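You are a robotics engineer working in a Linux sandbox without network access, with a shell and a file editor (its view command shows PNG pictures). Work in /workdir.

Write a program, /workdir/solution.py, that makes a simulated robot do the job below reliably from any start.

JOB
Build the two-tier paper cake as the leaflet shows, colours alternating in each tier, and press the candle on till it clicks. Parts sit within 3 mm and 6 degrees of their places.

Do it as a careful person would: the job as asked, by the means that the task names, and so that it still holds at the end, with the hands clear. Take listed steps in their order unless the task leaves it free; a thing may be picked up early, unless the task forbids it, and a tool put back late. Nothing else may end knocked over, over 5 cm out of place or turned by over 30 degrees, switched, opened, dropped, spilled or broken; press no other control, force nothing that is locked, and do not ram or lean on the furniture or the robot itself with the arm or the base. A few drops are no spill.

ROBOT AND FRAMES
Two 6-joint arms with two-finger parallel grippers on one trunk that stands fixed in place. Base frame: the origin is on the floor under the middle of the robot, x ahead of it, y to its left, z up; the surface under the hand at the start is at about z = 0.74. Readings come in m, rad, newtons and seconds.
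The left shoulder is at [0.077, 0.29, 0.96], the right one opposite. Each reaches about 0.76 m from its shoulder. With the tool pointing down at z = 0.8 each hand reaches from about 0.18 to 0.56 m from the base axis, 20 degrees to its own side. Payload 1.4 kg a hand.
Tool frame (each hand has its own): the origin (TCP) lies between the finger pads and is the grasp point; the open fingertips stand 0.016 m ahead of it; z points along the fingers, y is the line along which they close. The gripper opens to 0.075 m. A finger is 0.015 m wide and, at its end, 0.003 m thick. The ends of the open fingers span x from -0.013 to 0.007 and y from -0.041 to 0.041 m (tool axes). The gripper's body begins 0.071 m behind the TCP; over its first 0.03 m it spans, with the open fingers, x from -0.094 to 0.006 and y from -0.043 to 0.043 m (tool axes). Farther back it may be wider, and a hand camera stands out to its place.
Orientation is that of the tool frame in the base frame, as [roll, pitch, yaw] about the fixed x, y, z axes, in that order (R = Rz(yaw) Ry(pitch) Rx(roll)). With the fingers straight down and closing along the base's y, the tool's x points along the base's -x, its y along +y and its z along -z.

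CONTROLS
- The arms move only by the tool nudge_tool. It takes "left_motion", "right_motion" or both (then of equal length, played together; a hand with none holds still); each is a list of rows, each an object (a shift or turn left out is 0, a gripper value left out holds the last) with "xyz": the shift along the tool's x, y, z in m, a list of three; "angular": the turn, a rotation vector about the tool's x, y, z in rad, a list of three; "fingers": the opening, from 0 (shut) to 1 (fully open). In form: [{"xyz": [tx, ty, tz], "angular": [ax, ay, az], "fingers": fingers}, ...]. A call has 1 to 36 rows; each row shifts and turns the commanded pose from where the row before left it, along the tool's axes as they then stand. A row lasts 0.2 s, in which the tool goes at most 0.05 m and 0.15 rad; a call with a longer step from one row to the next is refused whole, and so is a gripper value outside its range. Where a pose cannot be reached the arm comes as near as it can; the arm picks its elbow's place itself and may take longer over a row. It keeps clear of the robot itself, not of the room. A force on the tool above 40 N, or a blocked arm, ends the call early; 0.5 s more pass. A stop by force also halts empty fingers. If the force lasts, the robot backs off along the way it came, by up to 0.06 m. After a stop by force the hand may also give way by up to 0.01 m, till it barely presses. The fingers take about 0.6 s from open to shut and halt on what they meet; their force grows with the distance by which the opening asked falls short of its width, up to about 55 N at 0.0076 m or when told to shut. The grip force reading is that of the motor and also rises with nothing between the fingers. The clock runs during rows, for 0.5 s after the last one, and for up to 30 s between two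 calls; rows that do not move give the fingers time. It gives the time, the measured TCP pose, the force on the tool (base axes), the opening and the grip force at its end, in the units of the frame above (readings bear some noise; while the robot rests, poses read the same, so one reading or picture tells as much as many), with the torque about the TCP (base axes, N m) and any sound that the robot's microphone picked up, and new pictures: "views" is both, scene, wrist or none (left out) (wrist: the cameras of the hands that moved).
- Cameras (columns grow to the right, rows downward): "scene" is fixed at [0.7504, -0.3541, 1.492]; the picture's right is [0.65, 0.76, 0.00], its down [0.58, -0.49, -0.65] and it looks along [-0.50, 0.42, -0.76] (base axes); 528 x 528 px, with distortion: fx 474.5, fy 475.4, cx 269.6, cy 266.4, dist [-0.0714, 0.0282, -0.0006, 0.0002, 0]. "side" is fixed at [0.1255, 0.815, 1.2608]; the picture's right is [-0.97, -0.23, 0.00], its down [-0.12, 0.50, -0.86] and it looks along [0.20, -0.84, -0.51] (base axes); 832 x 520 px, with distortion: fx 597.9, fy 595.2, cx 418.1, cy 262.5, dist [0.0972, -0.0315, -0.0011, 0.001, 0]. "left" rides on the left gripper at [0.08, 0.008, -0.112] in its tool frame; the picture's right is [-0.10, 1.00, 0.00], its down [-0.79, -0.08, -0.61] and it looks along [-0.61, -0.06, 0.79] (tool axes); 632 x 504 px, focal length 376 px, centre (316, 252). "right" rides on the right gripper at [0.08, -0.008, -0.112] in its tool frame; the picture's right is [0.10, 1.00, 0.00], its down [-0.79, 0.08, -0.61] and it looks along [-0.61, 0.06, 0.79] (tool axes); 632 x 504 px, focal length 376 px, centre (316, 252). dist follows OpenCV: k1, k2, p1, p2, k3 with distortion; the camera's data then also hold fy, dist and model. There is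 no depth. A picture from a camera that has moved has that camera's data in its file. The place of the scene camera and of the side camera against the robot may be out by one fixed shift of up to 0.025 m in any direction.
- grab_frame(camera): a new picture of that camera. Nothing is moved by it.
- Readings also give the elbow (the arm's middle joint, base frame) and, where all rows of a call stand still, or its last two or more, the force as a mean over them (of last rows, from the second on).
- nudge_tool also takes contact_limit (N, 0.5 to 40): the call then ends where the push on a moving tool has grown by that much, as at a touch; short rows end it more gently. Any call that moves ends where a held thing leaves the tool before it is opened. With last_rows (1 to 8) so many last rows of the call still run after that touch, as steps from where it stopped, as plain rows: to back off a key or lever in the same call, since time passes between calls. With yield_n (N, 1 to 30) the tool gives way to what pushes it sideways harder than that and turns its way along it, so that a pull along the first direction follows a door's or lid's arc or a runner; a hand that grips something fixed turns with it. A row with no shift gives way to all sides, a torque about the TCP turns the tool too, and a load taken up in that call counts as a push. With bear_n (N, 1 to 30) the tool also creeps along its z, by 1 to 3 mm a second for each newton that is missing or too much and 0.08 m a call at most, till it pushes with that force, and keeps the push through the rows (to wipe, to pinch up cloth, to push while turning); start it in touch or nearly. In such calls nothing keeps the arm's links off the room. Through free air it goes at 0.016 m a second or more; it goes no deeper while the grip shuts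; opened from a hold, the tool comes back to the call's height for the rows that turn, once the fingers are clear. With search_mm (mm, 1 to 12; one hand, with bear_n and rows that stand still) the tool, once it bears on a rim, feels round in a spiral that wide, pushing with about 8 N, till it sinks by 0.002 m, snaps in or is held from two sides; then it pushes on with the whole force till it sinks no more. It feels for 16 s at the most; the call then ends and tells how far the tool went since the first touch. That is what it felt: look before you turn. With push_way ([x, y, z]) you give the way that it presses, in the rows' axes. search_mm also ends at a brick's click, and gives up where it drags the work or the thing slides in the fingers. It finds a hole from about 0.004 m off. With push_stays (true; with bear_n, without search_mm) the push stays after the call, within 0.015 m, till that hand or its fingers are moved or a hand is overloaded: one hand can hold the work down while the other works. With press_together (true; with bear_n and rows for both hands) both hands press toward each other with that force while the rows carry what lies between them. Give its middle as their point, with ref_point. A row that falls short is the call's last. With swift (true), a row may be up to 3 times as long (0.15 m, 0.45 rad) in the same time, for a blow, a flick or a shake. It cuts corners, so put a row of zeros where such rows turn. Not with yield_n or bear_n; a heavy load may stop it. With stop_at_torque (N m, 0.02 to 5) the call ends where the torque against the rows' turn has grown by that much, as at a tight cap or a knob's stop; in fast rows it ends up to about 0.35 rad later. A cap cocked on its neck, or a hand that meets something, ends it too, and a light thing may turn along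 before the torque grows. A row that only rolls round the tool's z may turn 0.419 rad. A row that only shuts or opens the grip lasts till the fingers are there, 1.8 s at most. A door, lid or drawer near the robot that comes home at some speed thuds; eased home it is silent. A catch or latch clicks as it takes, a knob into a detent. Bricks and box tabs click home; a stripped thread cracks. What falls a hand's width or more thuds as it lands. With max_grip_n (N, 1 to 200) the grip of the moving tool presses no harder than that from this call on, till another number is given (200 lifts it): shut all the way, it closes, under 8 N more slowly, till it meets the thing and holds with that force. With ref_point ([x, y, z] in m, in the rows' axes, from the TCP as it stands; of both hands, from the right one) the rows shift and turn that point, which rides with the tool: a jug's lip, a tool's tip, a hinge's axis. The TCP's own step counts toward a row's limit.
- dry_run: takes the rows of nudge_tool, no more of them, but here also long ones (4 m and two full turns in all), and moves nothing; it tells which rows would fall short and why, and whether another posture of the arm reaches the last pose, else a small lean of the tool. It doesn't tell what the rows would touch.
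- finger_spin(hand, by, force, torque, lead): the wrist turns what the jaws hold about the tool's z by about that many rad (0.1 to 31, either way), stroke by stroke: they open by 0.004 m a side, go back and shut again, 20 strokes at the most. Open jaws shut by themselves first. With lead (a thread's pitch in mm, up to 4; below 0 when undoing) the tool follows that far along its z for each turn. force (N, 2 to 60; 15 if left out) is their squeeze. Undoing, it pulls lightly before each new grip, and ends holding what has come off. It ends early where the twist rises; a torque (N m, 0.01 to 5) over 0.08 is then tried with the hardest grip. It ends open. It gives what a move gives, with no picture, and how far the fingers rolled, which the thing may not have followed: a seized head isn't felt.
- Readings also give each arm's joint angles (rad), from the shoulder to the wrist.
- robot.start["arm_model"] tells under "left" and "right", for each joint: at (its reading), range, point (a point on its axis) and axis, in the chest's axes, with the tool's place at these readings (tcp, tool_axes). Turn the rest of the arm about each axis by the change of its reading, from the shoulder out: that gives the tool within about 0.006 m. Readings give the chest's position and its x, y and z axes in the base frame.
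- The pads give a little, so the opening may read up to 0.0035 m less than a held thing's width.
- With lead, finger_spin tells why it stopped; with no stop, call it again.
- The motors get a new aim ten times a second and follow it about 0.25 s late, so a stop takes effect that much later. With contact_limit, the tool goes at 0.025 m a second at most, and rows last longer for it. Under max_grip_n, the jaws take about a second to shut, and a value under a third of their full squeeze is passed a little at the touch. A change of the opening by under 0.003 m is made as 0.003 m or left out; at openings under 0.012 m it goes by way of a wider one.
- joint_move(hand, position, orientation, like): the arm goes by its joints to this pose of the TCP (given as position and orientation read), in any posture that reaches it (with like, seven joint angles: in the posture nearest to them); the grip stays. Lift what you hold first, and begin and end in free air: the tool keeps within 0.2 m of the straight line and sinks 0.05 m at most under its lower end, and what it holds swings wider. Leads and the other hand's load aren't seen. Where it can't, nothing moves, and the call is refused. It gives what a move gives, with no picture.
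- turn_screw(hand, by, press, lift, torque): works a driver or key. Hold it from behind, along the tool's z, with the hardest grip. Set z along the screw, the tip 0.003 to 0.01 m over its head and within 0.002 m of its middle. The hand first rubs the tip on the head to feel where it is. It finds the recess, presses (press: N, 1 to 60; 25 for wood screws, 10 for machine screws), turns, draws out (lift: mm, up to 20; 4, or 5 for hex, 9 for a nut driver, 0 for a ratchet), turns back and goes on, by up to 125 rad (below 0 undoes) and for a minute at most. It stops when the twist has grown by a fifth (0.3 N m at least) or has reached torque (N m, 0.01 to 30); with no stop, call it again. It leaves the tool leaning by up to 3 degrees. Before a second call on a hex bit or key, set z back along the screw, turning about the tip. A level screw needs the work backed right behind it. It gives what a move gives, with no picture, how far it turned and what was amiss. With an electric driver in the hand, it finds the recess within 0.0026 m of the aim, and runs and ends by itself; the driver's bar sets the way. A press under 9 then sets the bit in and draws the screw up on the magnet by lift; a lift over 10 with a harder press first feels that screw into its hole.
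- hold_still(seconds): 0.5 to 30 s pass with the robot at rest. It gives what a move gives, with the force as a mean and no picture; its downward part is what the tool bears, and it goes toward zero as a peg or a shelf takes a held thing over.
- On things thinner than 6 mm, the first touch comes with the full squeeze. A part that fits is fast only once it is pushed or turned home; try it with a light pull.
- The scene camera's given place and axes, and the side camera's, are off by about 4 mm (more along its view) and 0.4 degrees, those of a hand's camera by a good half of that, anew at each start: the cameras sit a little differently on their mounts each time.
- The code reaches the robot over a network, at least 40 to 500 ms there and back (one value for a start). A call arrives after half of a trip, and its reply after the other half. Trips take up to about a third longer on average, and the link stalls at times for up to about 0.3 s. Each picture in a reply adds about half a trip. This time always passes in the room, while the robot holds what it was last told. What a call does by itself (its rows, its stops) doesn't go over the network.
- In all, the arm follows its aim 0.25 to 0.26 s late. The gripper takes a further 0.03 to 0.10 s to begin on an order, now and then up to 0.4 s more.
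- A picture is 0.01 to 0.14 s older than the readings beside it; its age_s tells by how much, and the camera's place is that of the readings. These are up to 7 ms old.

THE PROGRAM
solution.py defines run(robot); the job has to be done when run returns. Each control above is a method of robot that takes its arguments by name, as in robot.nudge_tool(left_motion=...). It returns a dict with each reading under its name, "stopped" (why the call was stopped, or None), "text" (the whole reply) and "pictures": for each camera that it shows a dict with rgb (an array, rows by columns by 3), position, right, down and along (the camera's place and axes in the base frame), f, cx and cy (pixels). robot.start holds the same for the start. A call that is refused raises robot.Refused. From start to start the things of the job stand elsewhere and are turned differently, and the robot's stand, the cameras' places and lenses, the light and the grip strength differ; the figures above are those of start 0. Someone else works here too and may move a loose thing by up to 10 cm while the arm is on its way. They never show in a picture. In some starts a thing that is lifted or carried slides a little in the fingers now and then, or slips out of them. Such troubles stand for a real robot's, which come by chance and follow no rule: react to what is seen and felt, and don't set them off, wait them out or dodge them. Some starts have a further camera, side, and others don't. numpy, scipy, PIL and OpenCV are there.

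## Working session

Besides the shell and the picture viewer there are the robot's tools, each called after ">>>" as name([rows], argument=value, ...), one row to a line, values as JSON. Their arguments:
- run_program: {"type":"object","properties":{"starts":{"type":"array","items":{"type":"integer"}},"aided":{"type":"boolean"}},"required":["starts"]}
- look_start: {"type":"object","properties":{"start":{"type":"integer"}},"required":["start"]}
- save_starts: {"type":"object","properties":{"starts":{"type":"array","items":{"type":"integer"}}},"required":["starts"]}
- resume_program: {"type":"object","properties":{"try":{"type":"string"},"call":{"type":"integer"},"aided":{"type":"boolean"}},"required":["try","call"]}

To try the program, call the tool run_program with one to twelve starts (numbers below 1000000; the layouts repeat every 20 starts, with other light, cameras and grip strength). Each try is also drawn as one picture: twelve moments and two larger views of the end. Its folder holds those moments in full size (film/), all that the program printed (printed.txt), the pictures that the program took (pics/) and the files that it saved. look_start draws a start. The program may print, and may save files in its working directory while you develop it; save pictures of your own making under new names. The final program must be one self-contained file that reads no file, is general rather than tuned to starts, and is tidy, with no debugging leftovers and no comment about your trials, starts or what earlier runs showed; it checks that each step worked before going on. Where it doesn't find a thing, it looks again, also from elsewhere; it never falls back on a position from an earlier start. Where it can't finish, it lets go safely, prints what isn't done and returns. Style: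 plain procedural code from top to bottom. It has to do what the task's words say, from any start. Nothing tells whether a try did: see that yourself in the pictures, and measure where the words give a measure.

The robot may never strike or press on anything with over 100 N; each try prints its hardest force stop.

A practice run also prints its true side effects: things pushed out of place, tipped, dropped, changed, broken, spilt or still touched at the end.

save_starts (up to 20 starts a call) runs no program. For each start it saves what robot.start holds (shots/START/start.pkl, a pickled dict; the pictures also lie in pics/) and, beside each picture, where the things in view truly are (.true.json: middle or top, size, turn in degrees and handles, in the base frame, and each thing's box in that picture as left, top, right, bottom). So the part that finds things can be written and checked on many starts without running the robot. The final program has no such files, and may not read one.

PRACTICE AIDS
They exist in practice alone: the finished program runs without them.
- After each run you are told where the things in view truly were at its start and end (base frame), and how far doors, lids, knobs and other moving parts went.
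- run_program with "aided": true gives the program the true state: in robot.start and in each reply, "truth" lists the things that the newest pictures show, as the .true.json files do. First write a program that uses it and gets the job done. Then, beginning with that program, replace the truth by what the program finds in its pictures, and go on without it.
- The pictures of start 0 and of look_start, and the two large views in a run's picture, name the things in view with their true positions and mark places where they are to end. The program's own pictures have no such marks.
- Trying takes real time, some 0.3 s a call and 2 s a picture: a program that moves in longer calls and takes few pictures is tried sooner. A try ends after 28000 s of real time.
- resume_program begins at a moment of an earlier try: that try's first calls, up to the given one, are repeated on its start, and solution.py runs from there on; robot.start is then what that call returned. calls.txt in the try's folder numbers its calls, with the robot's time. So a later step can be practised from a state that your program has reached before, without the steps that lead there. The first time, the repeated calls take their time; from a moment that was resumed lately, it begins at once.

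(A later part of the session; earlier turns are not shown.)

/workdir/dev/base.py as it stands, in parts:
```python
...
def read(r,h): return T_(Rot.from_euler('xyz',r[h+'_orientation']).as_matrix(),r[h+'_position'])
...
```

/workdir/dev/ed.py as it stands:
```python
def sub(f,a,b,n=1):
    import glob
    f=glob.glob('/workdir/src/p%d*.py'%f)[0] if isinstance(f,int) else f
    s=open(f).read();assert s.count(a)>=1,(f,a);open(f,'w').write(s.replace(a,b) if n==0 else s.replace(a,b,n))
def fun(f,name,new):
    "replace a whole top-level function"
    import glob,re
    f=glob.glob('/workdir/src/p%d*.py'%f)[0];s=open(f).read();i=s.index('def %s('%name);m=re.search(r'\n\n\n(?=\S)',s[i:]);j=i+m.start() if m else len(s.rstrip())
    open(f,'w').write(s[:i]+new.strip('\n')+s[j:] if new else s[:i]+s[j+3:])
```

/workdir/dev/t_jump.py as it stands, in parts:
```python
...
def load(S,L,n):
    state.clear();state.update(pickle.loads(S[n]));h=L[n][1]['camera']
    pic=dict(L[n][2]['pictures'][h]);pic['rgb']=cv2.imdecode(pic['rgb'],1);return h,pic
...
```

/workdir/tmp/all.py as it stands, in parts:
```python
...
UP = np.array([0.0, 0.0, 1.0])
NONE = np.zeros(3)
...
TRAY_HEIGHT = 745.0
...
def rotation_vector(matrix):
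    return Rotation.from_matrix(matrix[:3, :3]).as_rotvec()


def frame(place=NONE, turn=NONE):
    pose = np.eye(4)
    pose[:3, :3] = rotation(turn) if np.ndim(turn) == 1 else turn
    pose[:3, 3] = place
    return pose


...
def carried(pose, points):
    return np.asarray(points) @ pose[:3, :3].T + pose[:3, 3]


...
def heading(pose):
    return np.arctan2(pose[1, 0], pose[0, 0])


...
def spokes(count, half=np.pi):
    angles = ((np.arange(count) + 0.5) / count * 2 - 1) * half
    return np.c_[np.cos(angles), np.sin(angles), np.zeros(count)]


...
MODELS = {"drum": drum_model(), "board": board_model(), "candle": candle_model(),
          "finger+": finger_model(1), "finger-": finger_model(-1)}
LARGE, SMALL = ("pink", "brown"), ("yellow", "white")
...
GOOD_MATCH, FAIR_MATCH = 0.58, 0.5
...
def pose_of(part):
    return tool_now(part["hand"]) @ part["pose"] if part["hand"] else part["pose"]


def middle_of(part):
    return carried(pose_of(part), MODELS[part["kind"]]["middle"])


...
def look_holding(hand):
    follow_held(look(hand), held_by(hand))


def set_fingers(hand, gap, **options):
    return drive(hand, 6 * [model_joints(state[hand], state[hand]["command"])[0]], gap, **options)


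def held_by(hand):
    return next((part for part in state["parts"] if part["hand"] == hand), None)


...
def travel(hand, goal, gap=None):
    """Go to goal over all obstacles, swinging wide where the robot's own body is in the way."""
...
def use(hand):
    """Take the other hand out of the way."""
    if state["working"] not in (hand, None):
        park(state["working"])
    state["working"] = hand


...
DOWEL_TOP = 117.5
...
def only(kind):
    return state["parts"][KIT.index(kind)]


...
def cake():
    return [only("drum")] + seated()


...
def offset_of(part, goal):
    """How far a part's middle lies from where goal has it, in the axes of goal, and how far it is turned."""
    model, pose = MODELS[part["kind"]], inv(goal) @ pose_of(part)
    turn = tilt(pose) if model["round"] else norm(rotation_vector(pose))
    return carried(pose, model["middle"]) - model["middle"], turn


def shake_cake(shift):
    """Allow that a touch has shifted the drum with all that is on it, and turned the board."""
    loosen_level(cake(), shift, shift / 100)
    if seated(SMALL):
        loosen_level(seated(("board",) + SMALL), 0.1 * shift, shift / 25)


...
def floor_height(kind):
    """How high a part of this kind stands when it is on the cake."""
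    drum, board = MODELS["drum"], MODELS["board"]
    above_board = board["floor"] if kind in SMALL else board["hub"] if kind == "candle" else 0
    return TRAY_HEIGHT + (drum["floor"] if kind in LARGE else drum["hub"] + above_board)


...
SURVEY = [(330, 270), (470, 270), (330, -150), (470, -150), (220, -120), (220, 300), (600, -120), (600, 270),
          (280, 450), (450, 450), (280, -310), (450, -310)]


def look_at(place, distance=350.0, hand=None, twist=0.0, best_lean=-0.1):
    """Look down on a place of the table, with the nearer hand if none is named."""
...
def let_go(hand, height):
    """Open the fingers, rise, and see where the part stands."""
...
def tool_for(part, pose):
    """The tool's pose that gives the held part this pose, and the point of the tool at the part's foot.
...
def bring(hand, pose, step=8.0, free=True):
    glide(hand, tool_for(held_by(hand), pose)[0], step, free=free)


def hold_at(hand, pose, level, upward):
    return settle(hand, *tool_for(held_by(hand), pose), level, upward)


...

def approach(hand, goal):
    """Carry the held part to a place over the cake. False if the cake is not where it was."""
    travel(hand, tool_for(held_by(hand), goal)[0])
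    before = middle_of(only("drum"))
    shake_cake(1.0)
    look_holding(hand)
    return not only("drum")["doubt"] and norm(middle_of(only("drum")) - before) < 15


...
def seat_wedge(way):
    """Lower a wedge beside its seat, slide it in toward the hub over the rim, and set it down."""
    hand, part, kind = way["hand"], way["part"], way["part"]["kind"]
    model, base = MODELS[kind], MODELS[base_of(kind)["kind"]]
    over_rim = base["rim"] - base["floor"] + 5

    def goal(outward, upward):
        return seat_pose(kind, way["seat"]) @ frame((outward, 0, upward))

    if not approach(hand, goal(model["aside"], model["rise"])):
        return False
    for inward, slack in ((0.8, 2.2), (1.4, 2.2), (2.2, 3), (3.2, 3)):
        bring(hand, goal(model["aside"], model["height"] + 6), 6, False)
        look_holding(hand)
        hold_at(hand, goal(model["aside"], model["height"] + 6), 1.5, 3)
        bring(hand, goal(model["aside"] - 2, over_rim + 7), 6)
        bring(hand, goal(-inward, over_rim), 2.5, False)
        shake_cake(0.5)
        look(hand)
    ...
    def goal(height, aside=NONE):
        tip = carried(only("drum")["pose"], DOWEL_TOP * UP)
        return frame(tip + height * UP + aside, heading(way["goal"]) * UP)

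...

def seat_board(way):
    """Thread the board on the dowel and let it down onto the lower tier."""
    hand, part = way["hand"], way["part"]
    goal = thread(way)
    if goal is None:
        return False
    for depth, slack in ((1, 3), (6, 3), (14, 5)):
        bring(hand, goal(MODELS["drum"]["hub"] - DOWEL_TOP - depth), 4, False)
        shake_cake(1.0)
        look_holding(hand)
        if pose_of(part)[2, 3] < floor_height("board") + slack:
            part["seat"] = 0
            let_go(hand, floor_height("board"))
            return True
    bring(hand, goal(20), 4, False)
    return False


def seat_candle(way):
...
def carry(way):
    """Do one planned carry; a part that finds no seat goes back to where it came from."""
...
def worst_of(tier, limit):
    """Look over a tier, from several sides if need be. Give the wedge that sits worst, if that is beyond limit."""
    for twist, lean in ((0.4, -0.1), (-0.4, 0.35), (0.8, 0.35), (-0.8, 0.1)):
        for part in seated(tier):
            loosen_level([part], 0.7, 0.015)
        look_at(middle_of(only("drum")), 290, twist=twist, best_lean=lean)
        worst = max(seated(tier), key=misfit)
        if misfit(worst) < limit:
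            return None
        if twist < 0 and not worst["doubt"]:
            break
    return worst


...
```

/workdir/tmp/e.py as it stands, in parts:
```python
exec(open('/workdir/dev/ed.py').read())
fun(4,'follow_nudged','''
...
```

View /workdir/tmp/m.png

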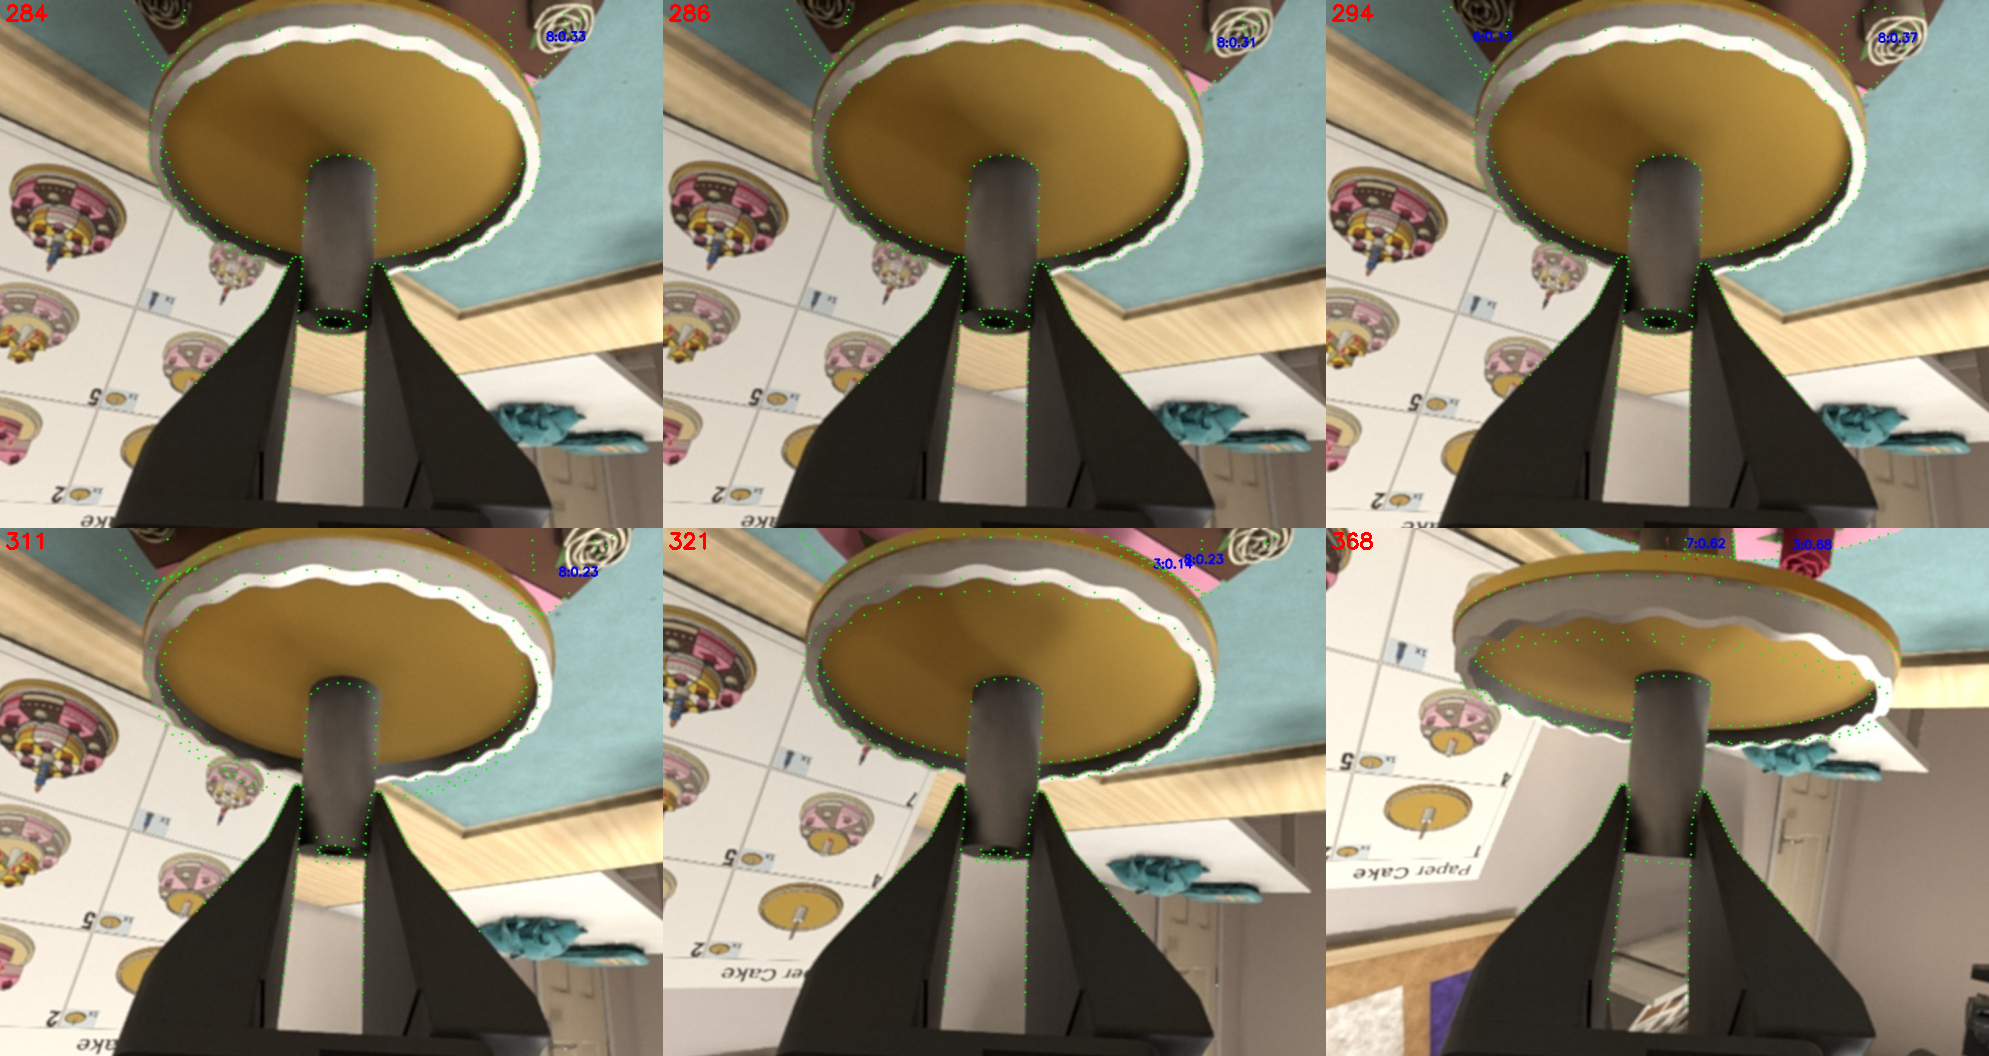

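```bash
cd /workdir; cat src/p6*.py; cat dev/wrap.py | head -120
```

```text
# ---------------------------------------------------------------- choosing grasps

LEANS = DEGREE * np.array([-33, -26, -18, -9, 0, 9, 18, 26, 33, 39, 45])
SPINS = DEGREE * np.arange(0, 360, 15)
OPEN_BY = 16.0
# Balls round the hand, as the robot keeps them from its slab: place in the tool frame and radius.
HAND_BALLS = np.array([(0, 0, -25, 48), (-30, 0, -100, 85)])


def grasp_of(model, spin, lean):
    """The tool in the frame of a part, its pads on the upright cylinder by which that is held."""
    turn = tool_pose(NONE, spin, lean)[:3, :3]
    pad, tips = turn @ (0.5, 0, 9), np.array([(6.8, 0, 15.8), (-5.8, 0, 15.8)]) @ turn[2]
    return frame(model["grip"] - (pad[0], pad[1], tips.min()), turn)


def hover_of(tool, rise):
    """The tool drawn back to where its camera sees what lies at the grasp."""
    return shifted(tool, np.r_[-min(rise, 50) * tool[:2, 2], rise])


def toward_leaflet(points):
    """How far points reach beyond the tray's far rim, behind which the leaflet leans back."""
    a, b = sorted(cv2.boxPoints(cv2.minAreaRect(state["tray"])), key=lambda corner: -corner[0])[:2]
    outward = np.array([abs(b[1] - a[1]), (a[0] - b[0]) * np.sign(b[1] - a[1])]) / norm(b - a)
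    return ((points[:, :2] - a) @ outward - 0.5 * (points[:, 2] - TRAY_HEIGHT)).max()


def grasp_costs(hand, part, pose, rise):
    """For each lean and spin, how awkward it is to hold the part at pose and by rise above it."""
    arm, model = state[hand], MODELS[part["kind"]]
    costs = np.full((len(LEANS), len(SPINS)), np.inf)
    if norm((carried(pose, model["grip"]) - arm["points"][0])[:2]) > 700:
        return costs
    points, cylinders = gripper_points(model["width"] + OPEN_BY), obstacles(hand, part)
    cylinders = cylinders[norm(cylinders[:, :2] - pose[:2, 3], axis=1) - cylinders[:, 3] < 260]
    for row, column in np.ndindex(costs.shape):
        tool = pose @ grasp_of(model, SPINS[column], LEANS[row])
        high, short = joints_for(arm, shifted(tool, rise * UP))
        if short > 0 or high[2] < LEAST_ELBOW or joint_room(arm, high) < 0.07:
            continue
        low = joints_for(arm, tool)[0]
        room, clear = min(joint_room(arm, high), joint_room(arm, low)), clearance(carried(tool, points), cylinders)
        if room > 0.07 and clear > 4:
            balls = carried(tool, HAND_BALLS[:, :3])[:, ::2]
            from_slab = (norm(np.maximum(balls - KEEP_OUT, 0), axis=1) - HAND_BALLS[:, 3]).min()
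            blind = carried(tool, arm["mount"][:3, 3])[0] < SLAB[0]
            tight = np.maximum([1 - room / 0.35, 1 - (high[2] - LEAST_ELBOW) / 0.4, (low[2] - 2.35) / 0.2,
                                2 - clear / 5, 1 - from_slab / 15, toward_leaflet(carried(tool, points)) / 20 - 0.5], 0)
            costs[row, column] = (LEANS[row] / 0.6) ** 2 + tight @ tight + 0.02 * abs(high[5]) + 0.4 * blind
    return costs


def turned(part, pose, steps):
    """The pose turned about the part's grip by so many spins."""
    grip = MODELS[part["kind"]]["grip"]
    return pose @ frame(grip, steps * SPINS[1] * UP) @ frame(-grip)


def best_way(hand, part, there, goal, here, seat=None):
    """The cheapest single grasp, given its costs there at the part and here at goal. A round part may turn."""
    turns = range(len(SPINS) if MODELS[part["kind"]]["round"] else 1)
    costs = np.array([there + np.roll(here, -steps, 1) for steps in turns])
    steps, row, column = np.unravel_index(costs.argmin(), costs.shape)
    goal = turned(part, goal, steps)
    return {"cost": costs.min() + 0.3 * (hand != state["working"]), "hand": hand, "part": part, "seat": seat,
            "source": part["pose"], "goal": goal, "spin": SPINS[column],
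            "grasp": grasp_of(MODELS[part["kind"]], SPINS[column], LEANS[row]),
            "ends": [(part["pose"], there, row, column), (goal, here, row, (column + steps) % len(SPINS))]}


def cheapest(ways):
    return min(ways, key=lambda way: way["cost"])


def allowed(way):
    """Ask the robot about both ends of a carry that lie near it, and strike out a grasp that it refuses."""
    hand = way["hand"]
    for pose, costs, row, column in way["ends"]:
        tool = pose @ way["grasp"]
        if tool[0, 3] < 330:
            use(hand)
            poses = [shifted(start, (110 * (start[0, 3] < 330), 0, 60)) for start in (tool_now(hand), tool)]
            poses += [shifted(tool, shift) for shift in ((-4, 0, 70), (-6, 0, 35), (-6, 0, -4))]
            if not passes(hand, [within_range(hand, joints_for(state[hand], pose)[0]) for pose in poses]):
                costs[max(row - 1, 0):row + 2, (column + np.arange(-1, 2)) % len(SPINS)] += 0.3
                costs[row, column] = np.inf
                return False
    return True


def free_spots(part):
    """A few places on the tray, handy for both arms, with room for the part whichever way it is turned."""
    model, cylinders, tray = MODELS[part["kind"]], obstacles(None, part)[1:], state["tray"]
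    radius = norm(model["edges"][:, :2] - model["middle"][:2], axis=1).max()
    shoulders = np.array([state[hand]["points"][0, :2] for hand in HANDS])
    spots = [np.array([x, y, TRAY_HEIGHT]) for x in range(260, 660, 10) for y in range(-350, 480, 10)
             if cv2.pointPolygonTest(tray, (x, y), True) > radius + 2]
    chosen = []
    for spot in sorted(spots, key=lambda place: abs(norm(place[:2] - shoulders, axis=1) - 370).max()):
        if clearance(spot[None], cylinders) > radius + 6 and all(norm(spot - other) > 70 for other in chosen):
            chosen.append(spot)
    return chosen[:3]


def stopovers(part):
    """Poses in which the part could stand for a while, each with the costs of the grasps there."""
    model = MODELS[part["kind"]]
    rests = [frame(spot, (heading(part["pose"]) + spin) * UP) @ frame((-model["middle"][0], 0, model.get("stub", 0)))
             for spot in free_spots(part) for spin in SPINS[::24 if model["round"] else 3]]
    return [(rest, {hand: grasp_costs(hand, part, rest, 50) for hand in HANDS}) for rest in rests]


def askew(part):
    """Whether a part may not stand level on the tray's floor: it has fallen, or it is off the tray."""
    return part["fell"] or cv2.pointPolygonTest(state["tray"], middle_of(part)[:2], True) < 0


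def relay(part, there, rest, costs, goal, here):
    """The best way to set a part down at rest, counting what it costs to take it on from there."""
    way = cheapest(best_way(hand, part, there[hand], rest, costs[hand]) for hand in HANDS)
    onward = cheapest(best_way(hand, part, costs[hand], goal, here[hand]) for hand in HANDS)
    return {**way, "cost": way["cost"] + onward["cost"] + 2}


def way_in_place(part, higher=0.0):
    """A grasp, if there is one, on a part that is only to be slid or turned where it stands."""
    pose = part["pose"]
    costs = {hand: grasp_costs(hand, part, shifted(pose, higher * UP), 50) + part["failed"][hand] for hand in HANDS}
    for _ in range(30):
        way = cheapest(best_way(hand, part, costs[hand], pose, costs[hand], part["seat"]) for hand in HANDS)
        way["grasp"] = shifted(way["grasp"], higher * UP)
        if way["cost"] < np.inf and allowed(way):
            return way
    return None


def way_out(part):
    """A short carry, by the very edge of the fingers, for a part whose grip is too near the slab for more."""
    spin = -heading(part["pose"])
    grasp = shifted(grasp_of(MODELS[part["kind"]], spin, -26 * DEGREE), 7 * rotation(spin * UP)[:, 0])
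    return {"hand": nearer_hand(middle_of(part)), "part": part, "seat": None, "source": part["pose"],
            "goal": part["pose"], "spin": spin, "grasp": grasp}


def plan(parts, seats):
    """The next carry of one of these like parts: to a seat or, if it needs a better grasp first, to a free spot."""
    kind, stops = parts[0]["kind"], {}
    model, goals = MODELS[kind], [seat_pose(kind, seat) for seat in seats]
    there = [{hand: grasp_costs(hand, part, part["pose"], 50) + part["failed"][hand] for hand in HANDS}
             for part in parts]
    here = [{hand: grasp_costs(hand, parts[0], goal @ frame((model["aside"] / 2, 0, 0)), model["rise"])
             for hand in HANDS} for goal in goals]
    for _ in range(150):
        direct = [[cheapest(best_way(hand, part, costs[hand], goal, here[j][hand], seats[j]) for hand in HANDS)
                   for j, goal in enumerate(goals)] for part, costs in zip(parts, there)]
        table = np.array([[min(way["cost"], 12) for way in row] for row in direct])
        pairs = list(zip(*linear_sum_assignment(table)))
        ways = [{**direct[i][j], "cost": direct[i][j]["cost"] + 4 * askew(parts[i])} for i, j in pairs]
        if cheapest(ways)["cost"] > 3.5:
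            for i, j in pairs:
                stops[i] = stops.get(i) or stopovers(parts[i])
                ways += [relay(parts[i], there[i], rest, costs, goals[j], here[j]) for rest, costs in stops[i]]
        way = cheapest(ways)
        if way["cost"] == np.inf:
            break
        if allowed(way):
            return way
    return next((way_out(part) for part in parts if carried(part["pose"], model["grip"])[0] < SLAB[0] + 30), None)




# ---- development wrapper
import pickle,time,json,glob,sys,os,traceback
exec(open('/workdir/dev/show.py').read())
np.set_printoptions(precision=2,suppress=True,linewidth=200)
LOG=[];TRACE=open('trace.txt','w')
def P(*a,loud=False):
    t='%4d %6.1f '%(state['robot'].n,state['reply'].get('time_s',0))+' '.join(map(str,a));print(t,file=TRACE,flush=True)
    if loud: print(t[:160])
class Spy:
    def __init__(s,robot): s.r=robot;s.start=robot.start;s.Refused=robot.Refused;s.n=0;s.states={};LOG.append(('start',{},s.pack(robot.start)))
    def pack(s,r): return {**r,'pictures':{k:{**p,'rgb':cv2.imencode('.png',p['rgb'])[1]} for k,p in (r.get('pictures') or {}).items()}}
    def __getattr__(s,name):
        def call(**kw):
            r=getattr(s.r,name)(**kw);s.n+=1;LOG.append((name,kw,s.pack(r)))
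            extra=[l for l in r['text'].split('\n') if l and not l.startswith(('left_','right_','time_s','chest','left joints','right joints'))]
            if name=='dry_run':
                if 'short' in r['text']: P('dry',r['text'][-150:].replace('\n',' '))
            elif (extra and name!='grab_frame') or r.get('stopped'): P('!!',name,r.get('stopped'),extra)
            return r
        return call
def plain(): return pickle.dumps({k:v for k,v in state.items() if k!='robot'})
_study=study
def study(hand,picture):
    n=state['robot'].n;state['robot'].states[n]=plain()
    v=_study(hand,picture)
    cv2.imwrite('v%04d.jpg'%n,draw(v,picture['rgb']),[1,85]);held=held_by(hand)
    P('look',hand,matches(),'' if not held else 'held %s %s'%(held['pose'][:3,3].round(1),np.degrees(rotation_vector(held['pose'])).round(1)))
    return v
def miss_of(hand,goal,point=NONE):
    t=tool_now(hand);return np.r_[carried(t,point)-carried(goal,point),np.degrees(rotation_vector(t@inv(goal)))].round(1)
def idx(part): return [q is part for q in state['parts']].index(True)
_glide=glide
def glide(hand,goal,*a,**k):
    ok=_glide(hand,goal,*a,**k);P('glide z%.0f'%goal[2,3],miss_of(hand,goal),'F',state['reply'][hand+'_wrist_force'],'gap %.1f'%gap_now(hand));return ok
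_travel=travel
def travel(hand,goal,*a,**k):
    ok=_travel(hand,goal,*a,**k);P('travel',hand,goal[:3,3].round(0),miss_of(hand,goal),'q',joints_now(hand));return ok
_settle=settle
def settle(hand,goal,point=NONE,*a,**k):
    n=state['robot'].n;ok=_settle(hand,goal,point,*a,**k);P('settle',ok,state['robot'].n-n,miss_of(hand,goal,point));return ok
_plan=plan
def plan(*a):
    state['robot'].states['plan%d'%state['robot'].n]=plain()
    t=time.process_time();w=_plan(*a)
    P('PLAN',None if not w else '%s %s#%d seat %s lean %.0f spin %.0f cost %.2f'%(w['hand'],w['part']['kind'],idx(w['part']),w['seat'],np.degrees(np.arcsin(w['grasp'][2,0])),w['spin']/DEGREE,w.get('cost',-1)),'cpu %.1f'%(time.process_time()-t));return w
_pick_up=pick_up
def pick_up(way):
    ok=_pick_up(way);P('PICK',ok,'gap %.1f'%gap_now(way['hand']),state['reply'][way['hand']+'_grasp_force']);return ok
def seated_line():
    o=[(idx(p),*offset_of(p,seat_pose(p['kind'],p['seat'],True))) for p in seated()]
    P('SEATED',' '.join('%d:%.1f/%.1f'%(i,norm(s),t/DEGREE) for i,s,t in o),'misfits',[idx(p) for p in seated() if misfit(p)>1])
_carry=carry
def carry(way):
    _carry(way);seated_line()
_inspect=inspect
def inspect(tier,limit):
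    P('INSPECT');n=len(seated());_inspect(tier,limit);seated_line()
    if len(seated())<n: P('UNSEATED')
_run=run
def run(robot):
    spy=Spy(robot);t=time.process_time()
    try: _run(spy)
    except Exception: P(traceback.format_exc());print(traceback.format_exc()[-300:])
    print('calls',spy.n,'cpu %.0f'%(time.process_time()-t));spy.states['end']=plain()
    pickle.dump(LOG,open('log.pkl','wb'));pickle.dump(spy.states,open('states.pkl','wb'))
_outer_rise=outer_rise
def outer_rise(part,goal):
    r=_outer_rise(part,goal);P('RISE %s %.1f'%(part['kind'],r),offset_of(part,goal)[0].round(1));return r
_turn_board=turn_board
def turn_board(h):
    P('TURN %.1f'%(twist_of_tiers()/DEGREE));_turn_board(h);P('TURNED %.1f'%(twist_of_tiers()/DEGREE))
_trim=trim
def trim(way):
    seated_line();P('TRIM',idx(way['part']),way['hand'],*[np.round(v,2) for v in offset_of(way['part'],seat_pose(way['part']['kind'],way['seat'],True))]);_trim(way)
```

```bash
cd /workdir; cat > dev/t_thread.py <<'E'
import glob,re,sys
for d in sum((sorted(glob.glob('/workdir/runs/%s*'%a)) for a in sys.argv[2:]),[]):
    L=open(d+'/trace.txt').read().split('\n')
    for i,l in enumerate(L):
        if 'PLAN' in l and sys.argv[1]+'#' in l and 'seat 0' in l:
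            seg=[]
            for m in L[i+1:]:
                if 'PLAN' in m or 'SEATED' in m: break
                seg.append(m)
            k=[j for j,m in enumerate(seg) if 'PICK True' in m]
            if not k: continue
            seg=seg[k[0]:]
            g=[m for m in seg if 'glide' in m];lk=[m for m in seg if 'look' in m]
            print(d[-12:],' '.join(l.split()[3:4]+l.split()[7:11]),'glides',len(g),'|',' '.join(lk[0].split('held')[0].split()[4:]))
E
python3 dev/t_thread.py board 028 029 030 031 032 033 2>&1 | cut -c1-120
```

```text
028_start141 right lean -39 spin 15 glides 4 | 2:0.53 4:0.28 5:0.67 6:0.81
028_start142 right lean -33 spin 0 glides 4 | 6:0.70
028_start143 right lean -26 spin 15 glides 4 | 3:0.69 4:0.81 5:0.68 7:0.73
028_start146 right lean -33 spin 15 glides 4 | 3:0.52 4:0.36 5:0.73 6:0.55
028_start147 right lean -26 spin 15 glides 4 | 6:0.58 8:0.57
028_start148 right lean -18 spin 15 glides 4 | 2:0.67 3:0.77 6:0.50 7:0.60
028_start149 right lean 9 spin 75 glides 4 | 1:0.78 3:0.76 6:0.75 7:0.72 10:0.80 11:0.63 13:0.66 16:0.71
028_start150 right lean 18 spin 315 glides 4 | 1:0.81 2:0.65 3:0.65 5:0.67 8:0.78 10:0.53 11:0.74 14:0.80 16:0.71
028_start153 right lean -45 spin 15 glides 4 | 1:0.73
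028_start154 right lean -33 spin 15 glides 4 | 1:0.55 7:0.66 8:0.65
029_start148 right lean -18 spin 15 glides 4 | 2:0.74 3:0.77 6:0.59 7:0.72
029_start160 right lean 0 spin 15 glides 4 | 2:0.82 4:0.68 6:0.59 8:0.74 10:0.76 12:0.77
029_start164 right lean 9 spin 15 glides 4 | 1:0.65 2:0.64 4:0.63 5:0.31 8:0.38? 10:0.66 11:0.74 14:0.80 16:0.73
029_start168 right lean -18 spin 15 glides 4 | 3:0.64 4:0.79 5:0.45 7:0.76
029_start171 right lean 0 spin 15 glides 4 | 3:0.81 4:0.85 5:0.69 8:0.70 10:0.76 11:0.70 12:0.72 13:0.78 14:0.85 16:0.69
029_start173 right lean -45 spin 15 glides 4 | 1:0.69 2:0.52 5:0.55
029_start174 right lean -33 spin 15 glides 4 | 8:0.52
029_start179 right lean -33 spin 0 glides 4 | 2:0.48 5:0.59 8:0.48
Traceback (most recent call last):
  File "/workdir/dev/t_thread.py", line 3, in <module>
    L=open(d+'/trace.txt').read().split('\n')
      ~~~~^^^^^^^^^^^^^^^^
FileNotFoundError: [Errno 2] No such file or directory: '/workdir/runs/030_start181/trace.txt'
```

```bash
cd /workdir; python3 dev/t_thread.py board 031 032 033 2>&1 | cut -c1-100; python3 dev/t_thread.py candle 028 029 031 032 033 2>&1 | awk '{print $4,$8}' | sort | uniq -c; cat src/p2*.py | sed -n 95,180p
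```

```text
031_start200 right lean 0 spin 15 glides 4 | 3:0.71 4:0.84 6:0.68 8:0.60 10:0.75 11:0.63 12:0.74 13:
031_start201 right lean -39 spin 15 glides 4 | 2:0.38 6:0.76
031_start202 right lean -33 spin 0 glides 4 | 1:0.63 5:0.60 7:0.49
031_start203 right lean -26 spin 15 glides 4 | 3:0.69 4:0.79 5:0.62 6:0.69
031_start204 right lean 9 spin 15 glides 4 | 1:0.70 2:0.65 4:0.70 5:0.36 8:0.45? 10:0.73 12:0.75 14:
031_start205 right lean -33 spin 30 glides 4 | 1:0.73 5:0.51
031_start206 right lean -33 spin 15 glides 4 | 3:0.40 6:0.50 8:0.46
031_start207 right lean -26 spin 15 glides 4 | 5:0.60 8:0.61
031_start209 right lean 9 spin 75 glides 4 | 1:0.81 3:0.76 4:0.63 6:0.74 8:0.71 11:0.64 16:0.73
031_start210 right lean 18 spin 315 glides 4 | 1:0.81 2:0.68 4:0.61 5:0.72 7:0.78 10:0.74 11:0.59 14
031_start212 right lean -33 spin 0 glides 4 | 4:0.66 5:0.59 7:0.81
031_start213 right lean -45 spin 15 glides 4 | 1:0.55 4:0.71 5:0.70
032_start203 right lean -26 spin 15 glides 4 | 3:0.70 4:0.80 5:0.57 6:0.65
032_start220 right lean 0 spin 15 glides 4 | 3:0.77 4:0.80 6:0.67 8:0.62 10:0.78 11:0.63 12:0.76 13:
032_start221 right lean -39 spin 15 glides 4 | 4:0.83 5:0.79
032_start224 right lean 9 spin 15 glides 4 | 1:0.74 2:0.70 4:0.58 5:0.34 8:0.63 10:0.75 12:0.77 14:0
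032_start225 right lean -33 spin 30 glides 4 | 1:0.68 6:0.76 7:0.51
032_start226 right lean -33 spin 15 glides 4 | 3:0.78 4:0.35 5:0.67 6:0.47
032_start227 right lean -26 spin 15 glides 4 | 3:0.75 5:0.63 7:0.62
032_start228 right lean -18 spin 15 glides 4 | 2:0.70 4:0.77 5:0.47 7:0.68
032_start231 right lean 0 spin 15 glides 4 | 3:0.73 4:0.81 5:0.64 7:0.66 10:0.74 11:0.64 12:0.71 13:
032_start233 right lean -45 spin 15 glides 4 | 2:0.72
032_start239 right lean -33 spin 0 glides 4 | 1:0.59 5:0.57 6:0.59
033_start222 right lean -33 spin 0 glides 4 | 5:0.63 7:0.62
033_start242 right lean -33 spin 0 glides 4 | 6:0.57 7:0.67
033_start246 right lean -33 spin 15 glides 31 | 8:0.33
033_start246 right lean -33 spin 15 glides 4 | 8:0.53
033_start249 right lean 9 spin 75 glides 4 | 1:0.84 3:0.79 4:0.80 6:0.78 8:0.81 10:0.81 11:0.64 13:0
033_start250 right lean 18 spin 315 glides 4 | 2:0.82 3:0.83 6:0.74 7:0.68 8:0.48 10:0.75 11:0.70 14
033_start252 right lean -33 spin 0 glides 4 | 1:0.75 3:0.78 7:0.76 8:0.45
033_start253 right lean -45 spin 15 glides 4 | 2:0.62
033_start254 right lean -33 spin 15 glides 4 | 1:0.62 3:0.30 7:0.73 8:0.59
033_start255 right lean -33 spin 15 glides 4 | 7:0.65 8:0.62
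033_start257 right lean 18 spin 285 glides 4 | 1:0.61 2:0.52 3:0.74 6:0.59 7:0.64 10:0.71 11:0.71 13
033_start259 right lean -33 spin 0 glides 4 | 5:0.60 6:0.59
033_start262 right lean -33 spin 0 glides 4 | 5:0.61 7:0.63
      2 -18 3
      3 -26 3
     17 -33 3
      1 -33 7
      5 -45 3
     11 0 3
     12 9 3

def plate_model(radius, floor, rim, hub, hub_top):
    inner, outer, rim_top = rim
    count = round(radius * 1.25)
    edges = circle(radius, 0, count, (0, 1), 1, "any")
    edges += circle(outer, rim_top, count, (-1, 0), 0, "paper") + circle(inner, rim_top, count, (1, 0), 0, "paper")
    edges += circle(inner, floor, count, (-1, 0), -1, "gold")
    edges += circle(hub, hub_top, 20, (-1, 0), 0, "paper") + circle(hub, floor, 20, (1, 0), 1, "gold")
    faces = patch([inner * 0.6, inner - 7], floor, 20, "gold") + patch([hub - 3.5], hub_top, 6, "paper")
    faces += patch([radius + 8], 0, 20, "gold", sign=-1)
    return {"edges": np.array(edges), "faces": np.array(faces), "round": True,
            "posts": [(0, hub, floor, hub_top, 10, "tube")],
            "solids": [cylinder(hub, floor, hub_top), cylinder(radius - 0.5, 0, floor - 0.5, count=24)],
            "bulk": np.array([(0, radius, rim_top), (0, hub, hub_top)]),
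            "middle": np.array([0, 0, floor]), "size": radius, "floor": floor, "rim": rim_top, "hub": hub_top}


def drum_model():
    model = plate_model(96.6, 12.1, (86.7, 90.4, 18.9), 12.5, 52.3)
    model["posts"] += [(0, 4, 52.3, 103, 12, "wood"), (0, 4, 104, 113, 6, "wood")]
    model["solids"].append(cylinder(4, 52.3, 118))
    return {**model, "bulk": np.vstack([model["bulk"], (0, 4, 118)])}


def board_model():
    model = plate_model(56.2, 3.0, (52.4, 55.8, 8.9), 10.55, 50.6)
    model["edges"] = np.vstack([model["edges"], circle(4.4, 50.6, 12, (1, 0), 0, "paper")])
    return {**model, "grip": np.array([0, 0, 32.0]), "width": 21.1, "aside": 0.0, "rise": 78.0, "hover": 14.0,
            "stub": 8.0}


def candle_model():
    edges = circle(11, 0, 20, (0, 1), 1, "any") + circle(11, 3.85, 20, (-1, 0), -1, "gold")
    edges += circle(7.4, 3.85, 16, (0, 1), 1, "blue") + circle(7.4, 45.1, 16, (-1, 0), 0, "blue")
    edges += circle(7.5, 15, 14, (0, -1), 1, "blue") + circle(7.5, 37.5, 14, (0, 1), 1, "blue")
    faces = sum((patch([4], z, 4, "wax") for z in (10, 18, 26, 34)), []) + patch([4], 41, 6, "blue")
    faces += patch([1], 58, 3, "flame") + patch([14], 4, 8, "blue", sign=-1)
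    return {"edges": np.array(edges), "faces": np.array(faces), "round": True,
            "posts": [(0, 7.4, 3.85, 45.1, 16, "wax"), (0, 4.1, 53, 58, 3, "flame")],
            "solids": [cylinder(7.4, 3.85, 45.1), cylinder(4, 45.1, 67), cylinder(11, 0, 3.85)],
            "bulk": np.array([(0, 11, 67)]),
            "middle": np.array([0, 0, 25.0]), "size": 14.0, "grip": np.array([0, 0, 7.0]), "width": 14.8,
            "aside": 0.0, "rise": 42.0, "hover": 28.0}


def finger_model(side):
    inward = np.array([0, -side, 0])
    edges = line((6.8, side * 2.7, 15.8), (6.8, side * 7.5, -11.2), 12, inward, NONE, "finger")
    edges += line((6.8, side * 7.5, -11.2), (6.8, side * 19, -38.7), 11, inward, NONE, "finger")
    edges += line((6.8, 0, 15.8), (6.8, side * 2.7, 15.8), 2, -UP, NONE, "finger")
    edges += line((6.8, 0, 15.8), (-5.8, 0, 15.8), 5, -inward, NONE, "finger")
    edges += line((-5.8, 0, 15.8), (-40.1, side * 1.5, -24.2), 16, -inward, NONE, "finger")
    return {"edges": np.array(edges), "posts": [], "middle": NONE}


def gripper_solids(gap):
    """The fingers and the body of the gripper, in the tool frame."""
    solids = [np.array([(1, 0, 0, 7), (-1, 0, 0, 94), (0, 1, 0, 48), (0, -1, 0, 48), (0, 0, 1, -58), (0, 0, -1, 200)])]
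    for side in (-1, 1):
        for thick, slope, low, high in ((5.6, 0.18, -11.5, 16), (2.8, 0.42, -60, -11.5)):
            planes = np.array([(1, 0, 0, 7), (-1, 0, 0.95, 22), (0, 0, 1, high), (0, 0, -1, -low),
                               (0, -side, 0, -gap / 2), (0, side, slope, gap / 2 + thick)])
            solids.append(planes / norm(planes[:, :3], axis=1)[:, None])
    return solids


def gripper_points(gap):
    """Points all over the fingers, the gripper's body and the camera, in the tool frame."""
    points = [(x, y, z) for x in np.linspace(-94, 7, 11) for y in np.linspace(-48, 48, 11) for z in (-71, -105)]
    points += [(x, y, z) for x in np.linspace(15, 110, 10) for y in np.linspace(-32, 32, 7)
               for z in (-112 + 0.7 * max(min(x, 95) - 70, 0), -135)]
    for z in np.linspace(16, -68, 11):
        thick = max(5.6 - 0.18 * z, 2.8 - 0.42 * z)
        points += [(x, side * (gap / 2 + y), z) for x in np.linspace(0.95 * z - 22, 7, int(3 + (16 - z) / 9))
                   for y in (0, thick / 2, thick) for side in (-1, 1)]
    return np.array(points)


MODELS = {"drum": drum_model(), "board": board_model(), "candle": candle_model(),
          "finger+": finger_model(1), "finger-": finger_model(-1)}
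LARGE, SMALL = ("pink", "brown"), ("yellow", "white")
MODELS.update({name: wedge_model(name, (12.2, 5.07), (78.55, 32.59), 85, 39.7, 68.9) for name in LARGE})
MODELS.update({name: wedge_model(name, (11.6, 6.06), (45.27, 25.47), 52, 31.7, 36.3) for name in SMALL})
KIT = ["drum"] + 4 * ["pink"] + 4 * ["brown"] + ["board"] + 3 * ["yellow"] + 3 * ["white"] + ["candle"]
```

```bash
cd /workdir; cat src/p3*.py | sed -n 1,75p; awk '$1<=283' runs/033_start246/trace.txt | grep -E "PLAN|look right" | cut -c1-130 | tail -32
```

```text
# ---------------------------------------------------------------- arms

# The errors of an arm, as the filter holds them.
OFFSET, SAG, STAND, PLAY, MOUNT = slice(0, 6), slice(6, 12), slice(12, 18), slice(18, 24), slice(24, 30)
ERROR_SPREAD = np.r_[[0.035] * 6, 0, 2e-5, 3e-5, 8e-5, 8e-5, 0, [20] * 3, [0.012] * 3,
                     [0.6] * 3, [0.0035] * 3, [1.5] * 3, [0.003] * 3]
ARM_SIZE = len(ERROR_SPREAD)
JOINTS = [0, 1, 3, 4, 5, 6]
LEAST_BEND, LEAST_ELBOW = 0.25, 0.56
# A joint starts to turn when its aim is FRICTION away from the middle of its dead band, which lies at LEAD.
FRICTION = np.array([0.008, 0.019, 0.015, 0.015, 0.013, 0.016])
LEAD = np.array([0, -0.004, -0.001, -0.002, 0, 0])
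STIFFNESS = 1000 * np.array([72, 72, 72, 24, 10, 10])


def read_pose(reply, hand):
    turn = Rotation.from_euler("xyz", reply[hand + "_orientation"]).as_matrix()
    return frame(1000 * np.array(reply[hand + "_position"]), turn)


def camera_pose(picture):
    axes = np.transpose([picture["right"], picture["down"], picture["along"]])
    return frame(1000 * np.array(picture["position"]), Rotation.from_matrix(axes).as_matrix())


def load_arm(start, hand):
    model, chest = start["arm_model"][hand], np.array(start["chest position"])
    axes = np.array(model["axis"])[JOINTS]
    axes /= norm(axes, axis=1)[:, None]
    points = 1000 * (np.array(model["point"])[JOINTS] + chest)
    tool = Rotation.from_matrix(np.transpose(model["tool_axes"])).as_matrix()
    first = HANDS.index(hand) * ARM_SIZE
    return {"at": np.array(model["at"])[JOINTS], "range": np.array(model["range"])[JOINTS],
            "axes": axes, "points": points, "tool": frame(1000 * (model["tcp"] + chest), tool),
            "wrist": points[5] + axes[5] * (axes[5] @ (points[4] - points[5])),
            "mount": inv(read_pose(start, hand)) @ camera_pose(start["pictures"][hand]),
            "errors": np.zeros(ARM_SIZE), "columns": slice(first, first + ARM_SIZE),
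            "command": read_pose(start, hand), "lead": LEAD.copy(), "friction": FRICTION.copy(),
            "teal": np.array([-0.2, -0.01, 4.92, 1.0])}


def chain(arm, joints):
    """The tool's pose by the arm model, and the twist of each joint."""
    pose, twists = np.eye(4), np.zeros((6, 6))
    for i, (axis, point) in enumerate(zip(arm["axes"], arm["points"])):
        twists[3:, i] = pose[:3, :3] @ axis
        twists[:3, i] = skew(carried(pose, point)) @ twists[3:, i]
        turn = rotation(axis * (joints[i] - arm["at"][i]))
        pose = pose @ frame(point - turn @ point, turn)
    return pose @ arm["tool"], twists


def model_joints(arm, tool, bend=0.02):
    """Invert chain. A pose beyond reach is drawn in till the elbow has this bend; also give by how much."""
    (swing, pitch, _, _, yaw, roll), points = arm["axes"], arm["points"]
    motion = tool @ inv(arm["tool"])
    wrist = carried(motion, arm["wrist"]) - points[0]
    base = angle_about(swing, arm["wrist"] - points[0], wrist)
    back = rotation(-base * swing)
    turn = back @ motion[:3, :3]
    total = angle_about(pitch, skew(pitch) @ roll, skew(pitch) @ turn @ roll)
    turn = rotation(-total * pitch) @ turn
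    fifth = angle_about(yaw, roll, turn @ roll)
    sixth = angle_about(roll, yaw, rotation(-fifth * yaw) @ turn @ yaw)
    upper, fore = points[2] - points[1], points[3] - points[2]
    span = points[0] + back @ wrist + rotation(total * pitch) @ (points[3] - arm["wrist"]) - points[1]
    squares, product = upper @ upper + fore @ fore, 2 * norm(upper) * norm(fore)
    room = np.sqrt(max(squares + product * np.cos(bend) - span[2] ** 2, 1.0))
    short = max(norm(span[:2]) - room, 0.0)
    span[:2] *= 1 - short / norm(span[:2])
    elbow = np.arccos(np.clip((span @ span - squares) / product, -1, 1)) - angle_about(pitch, upper, fore)
    shoulder = angle_about(pitch, upper + rotation(elbow * pitch) @ fore, span)
    joints = arm["at"] + (base, shoulder, elbow, total - shoulder - elbow, fifth, sixth)
    return wrapped(joints), short

   0    0.0 look right  
   9   17.7 look right 0:0.81 
  11   21.8 look right 0:0.82 
  30   61.3 look right 0:0.82 5:0.78 10:0.57 11:0.65 12:0.69 13:0.80 14:0.76 15:0.70 16:0.65 
  32   65.1 look right 0:0.79 1:0.75 9:0.77 10:0.61 11:0.72 12:0.70 13:0.79 15:0.75 16:0.68 
  35   69.3 look right 0:0.82 7:0.78 10:0.75 11:0.66 12:0.70 14:0.74 
  45   86.7 look right 0:0.82 9:0.81 16:0.69 
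  50   97.0 PLAN left pink#3 seat 90 lean 0 spin 240 cost 0.02 cpu 3.1
  72  138.8 PLAN left pink#2 seat 270 lean 0 spin 0 cost 0.02 cpu 1.9
  96  180.6 PLAN left pink#4 seat 0 lean 0 spin 75 cost 0.06 cpu 1.3
 124  230.3 PLAN left pink#1 seat 180 lean 9 spin 105 cost 0.25 cpu 0.6
 154  286.1 PLAN left brown#5 seat 225 lean -9 spin 180 cost 0.48 cpu 2.4
 178  329.9 PLAN left brown#8 seat 135 lean -9 spin 180 cost 0.48 cpu 1.6
 208  381.0 PLAN left brown#7 seat 45 lean 0 spin 315 cost 0.58 cpu 1.1
 242  435.5 PLAN left brown#6 seat 315 lean 0 spin 270 cost 0.62 cpu 0.6
 269  493.4 PLAN right board#9 seat 0 lean -33 spin 15 cost 2.14 cpu 0.7
 274  506.1 look right 9:0.80 16:0.73 
 276  509.0 look right 9:0.80 16:0.74 
 278  511.3 look right 9:0.75 16:0.73 
 281  515.9 look right 16:0.73 held [22.9 -0.1 44.1] [  19.1 -146.    -5.7]
```

```bash
cd /workdir; cp -r src tmp/src_v7; cat > tmp/e1.py <<'E'
exec(open('/workdir/dev/ed.py').read())
fun(7,'approach','''def cake_stays(hand, tool):
    """Take the tool to a pose over the cake. False if the cake is not where it was."""
    use(hand)
    travel(hand, tool)
    before = middle_of(only("drum"))
    shake_cake(1.0)
    (look_holding if held_by(hand) else look)(hand)
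    return not only("drum")["doubt"] and norm(middle_of(only("drum")) - before) < 15
''')
sub(7,'''    if not approach(hand, goal(model["aside"], model["rise"])):
''','''    if not cake_stays(hand, tool_for(part, goal(model["aside"], model["rise"]))[0]):
''')
fun(7,'thread','''def over_dowel(way, height, aside=NONE):
    """The pose of a round part at a height over the dowel's tip."""
    tip = carried(only("drum")["pose"], DOWEL_TOP * UP)
    return frame(tip + height * UP + aside, heading(way["goal"]) * UP)


def thread(way):
    """Bring the hole of the held part over the dowel and lower it until the dowel is in. False if it stays out."""
    hand, part = way["hand"], way["part"]
    if not cake_stays(hand, tool_for(part, over_dowel(way, MODELS[part["kind"]]["hover"]))[0]):
        return False
    gripped = part["pose"]
    for aside in np.vstack([NONE, NONE, 1.5 * spokes(4), 2.8 * spokes(7)]):
        bring(hand, over_dowel(way, 3, aside), 4)
        for _ in range(3):
            look_holding(hand)
            if norm((inv(over_dowel(way, 3, aside)) @ pose_of(part))[:2, 3]) < 0.5:
                break
            hold_at(hand, over_dowel(way, 3, aside), 0.4, 1.5)
        bring(hand, over_dowel(way, -9, aside), 2, False)
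        shake_cake(0.3)
        look_holding(hand)
        if norm(rotation_vector(inv(gripped) @ part["pose"])) > 0.24:
            break
        if offset_of(part, over_dowel(way, 0))[0][2] < -2.5:
            return True
    bring(hand, over_dowel(way, 20), 4)
    return False
''')
fun(7,'seat_board','''def seat_board(way):
    """Thread the board on the dowel, let it down onto the lower tier, and see from above that it lies there."""
    hand, part = way["hand"], way["part"]
    if not thread(way):
        return False
    for depth, slack in ((1, 3), (6, 3), (14, 5)):
        bring(hand, over_dowel(way, MODELS["drum"]["hub"] - DOWEL_TOP - depth), 4, False)
        shake_cake(1.0)
        look_holding(hand)
        if pose_of(part)[2, 3] < floor_height("board") + slack:
            part["seat"] = 0
            let_go(hand, floor_height("board"))
            if not shows_on_cake(part):
                part.update(seat=None, doubt=True, fell=True)
            return True
    bring(hand, over_dowel(way, 20), 4, False)
    return False
''')
sub(7,'''def seat_board(way):''','''def shows_on_cake(part):
    """Whether a threaded part is seen where it belongs, from one side or another."""
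    for twist, lean in VIEWS_OF_CAKE:
        if (part["match"] or 0) > FAIR_MATCH:
            break
        shake_cake(1.0)
        look_at(middle_of(only("drum")), 290, twist=twist, best_lean=lean)
    return (part["match"] or 0) > FAIR_MATCH


def seat_board(way):''')
sub(7,'''    goal = thread(way)
    if goal is None:
        return False
    set_fingers(hand, 0, max_grip_n=200)
    tool, foot = tool_for(part, goal(floor_height("candle") - TRAY_HEIGHT - DOWEL_TOP))
''','''    if not thread(way):
        return False
    set_fingers(hand, 0, max_grip_n=200)
    tool, foot = tool_for(part, over_dowel(way, floor_height("candle") - TRAY_HEIGHT - DOWEL_TOP))
''')
sub(7,'''        bring(hand, goal(20), 4, False)
        return False
    part["seat"] = 0
    let_go(hand, floor_height("candle"))''','''        bring(hand, over_dowel(way, 20), 4, False)
        return False
    part["seat"] = 0
    let_go(hand, floor_height("candle"))''')
sub(7,'''    for twist, lean in ((0.4, -0.1), (-0.4, 0.35), (0.8, 0.35), (-0.8, 0.1)):
''','''    for twist, lean in VIEWS_OF_CAKE:
''')
sub(7,'''(280, 450), (450, 450), (280, -310), (450, -310)]
''','''(280, 450), (450, 450), (280, -310), (450, -310)]
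VIEWS_OF_CAKE = [(0.4, -0.1), (-0.4, 0.35), (0.8, 0.35), (-0.8, 0.1)]
''')
sub(7,'''        carry(way)
        tier = SMALL if''','''        # The board will hide the cake from the camera, so the empty hand first takes its bearings from there.
        if kind == "board" and way["seat"] is not None:
            if not cake_stays(way["hand"], over_dowel(way, MODELS[kind]["hover"]) @ way["grasp"]):
                continue
        carry(way)
        tier = SMALL if''')
E
python3 tmp/e1.py; grep -n "approach\|goal(2" src/p7*.py; cat dev/ed.py; cat dev/e.sh
cat > dev/t_moved.py <<'E'
import glob,pickle,sys,numpy as np,re
for d in sum((sorted(glob.glob('/workdir/runs/%s*'%a)) for a in sys.argv[1:]),[]):
    try: L=pickle.load(open(d+'/log.pkl','rb'))
    except Exception: continue
    last={};out=[]
    for n,(name,kw,r) in enumerate(L):
        for t in r.get('truth',[]):
            c=1e3*np.array(t['centre'])
            if 'drum' in t['name']:
                if 'drum' in last and np.linalg.norm(c-last['drum'][1])>12: out.append((last['drum'][0],n,round(np.linalg.norm(c-last['drum'][1]))))
                last['drum']=(n,c)
    if out: print(d[-12:],out)
E
python3 dev/t_moved.py 028 029 031 032 033
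```

```text
def sub(f,a,b,n=1):
    import glob
    f=glob.glob('/workdir/src/p%d*.py'%f)[0] if isinstance(f,int) else f
    s=open(f).read();assert s.count(a)>=1,(f,a);open(f,'w').write(s.replace(a,b) if n==0 else s.replace(a,b,n))
def fun(f,name,new):
    "replace a whole top-level function"
    import glob,re
    f=glob.glob('/workdir/src/p%d*.py'%f)[0];s=open(f).read();i=s.index('def %s('%name);m=re.search(r'\n\n\n(?=\S)',s[i:]);j=i+m.start() if m else len(s.rstrip())
    open(f,'w').write(s[:i]+new.strip('\n')+s[j:] if new else s[:i]+s[j+3:])
python3 /workdir/dev/ev.py "$@" | sed 's/tilt 0//g; s/leant 0//; s/stop \[\]//; s/reach \[\]//; s/heard \[[^]]*\]//; s/nopick \[\]//; s/slip \[\]//; s/turn \[\]//; s/unseat 0//; s/  */ /g' | cut -c1-240
033_start257 [(7, 8, 52)]
```

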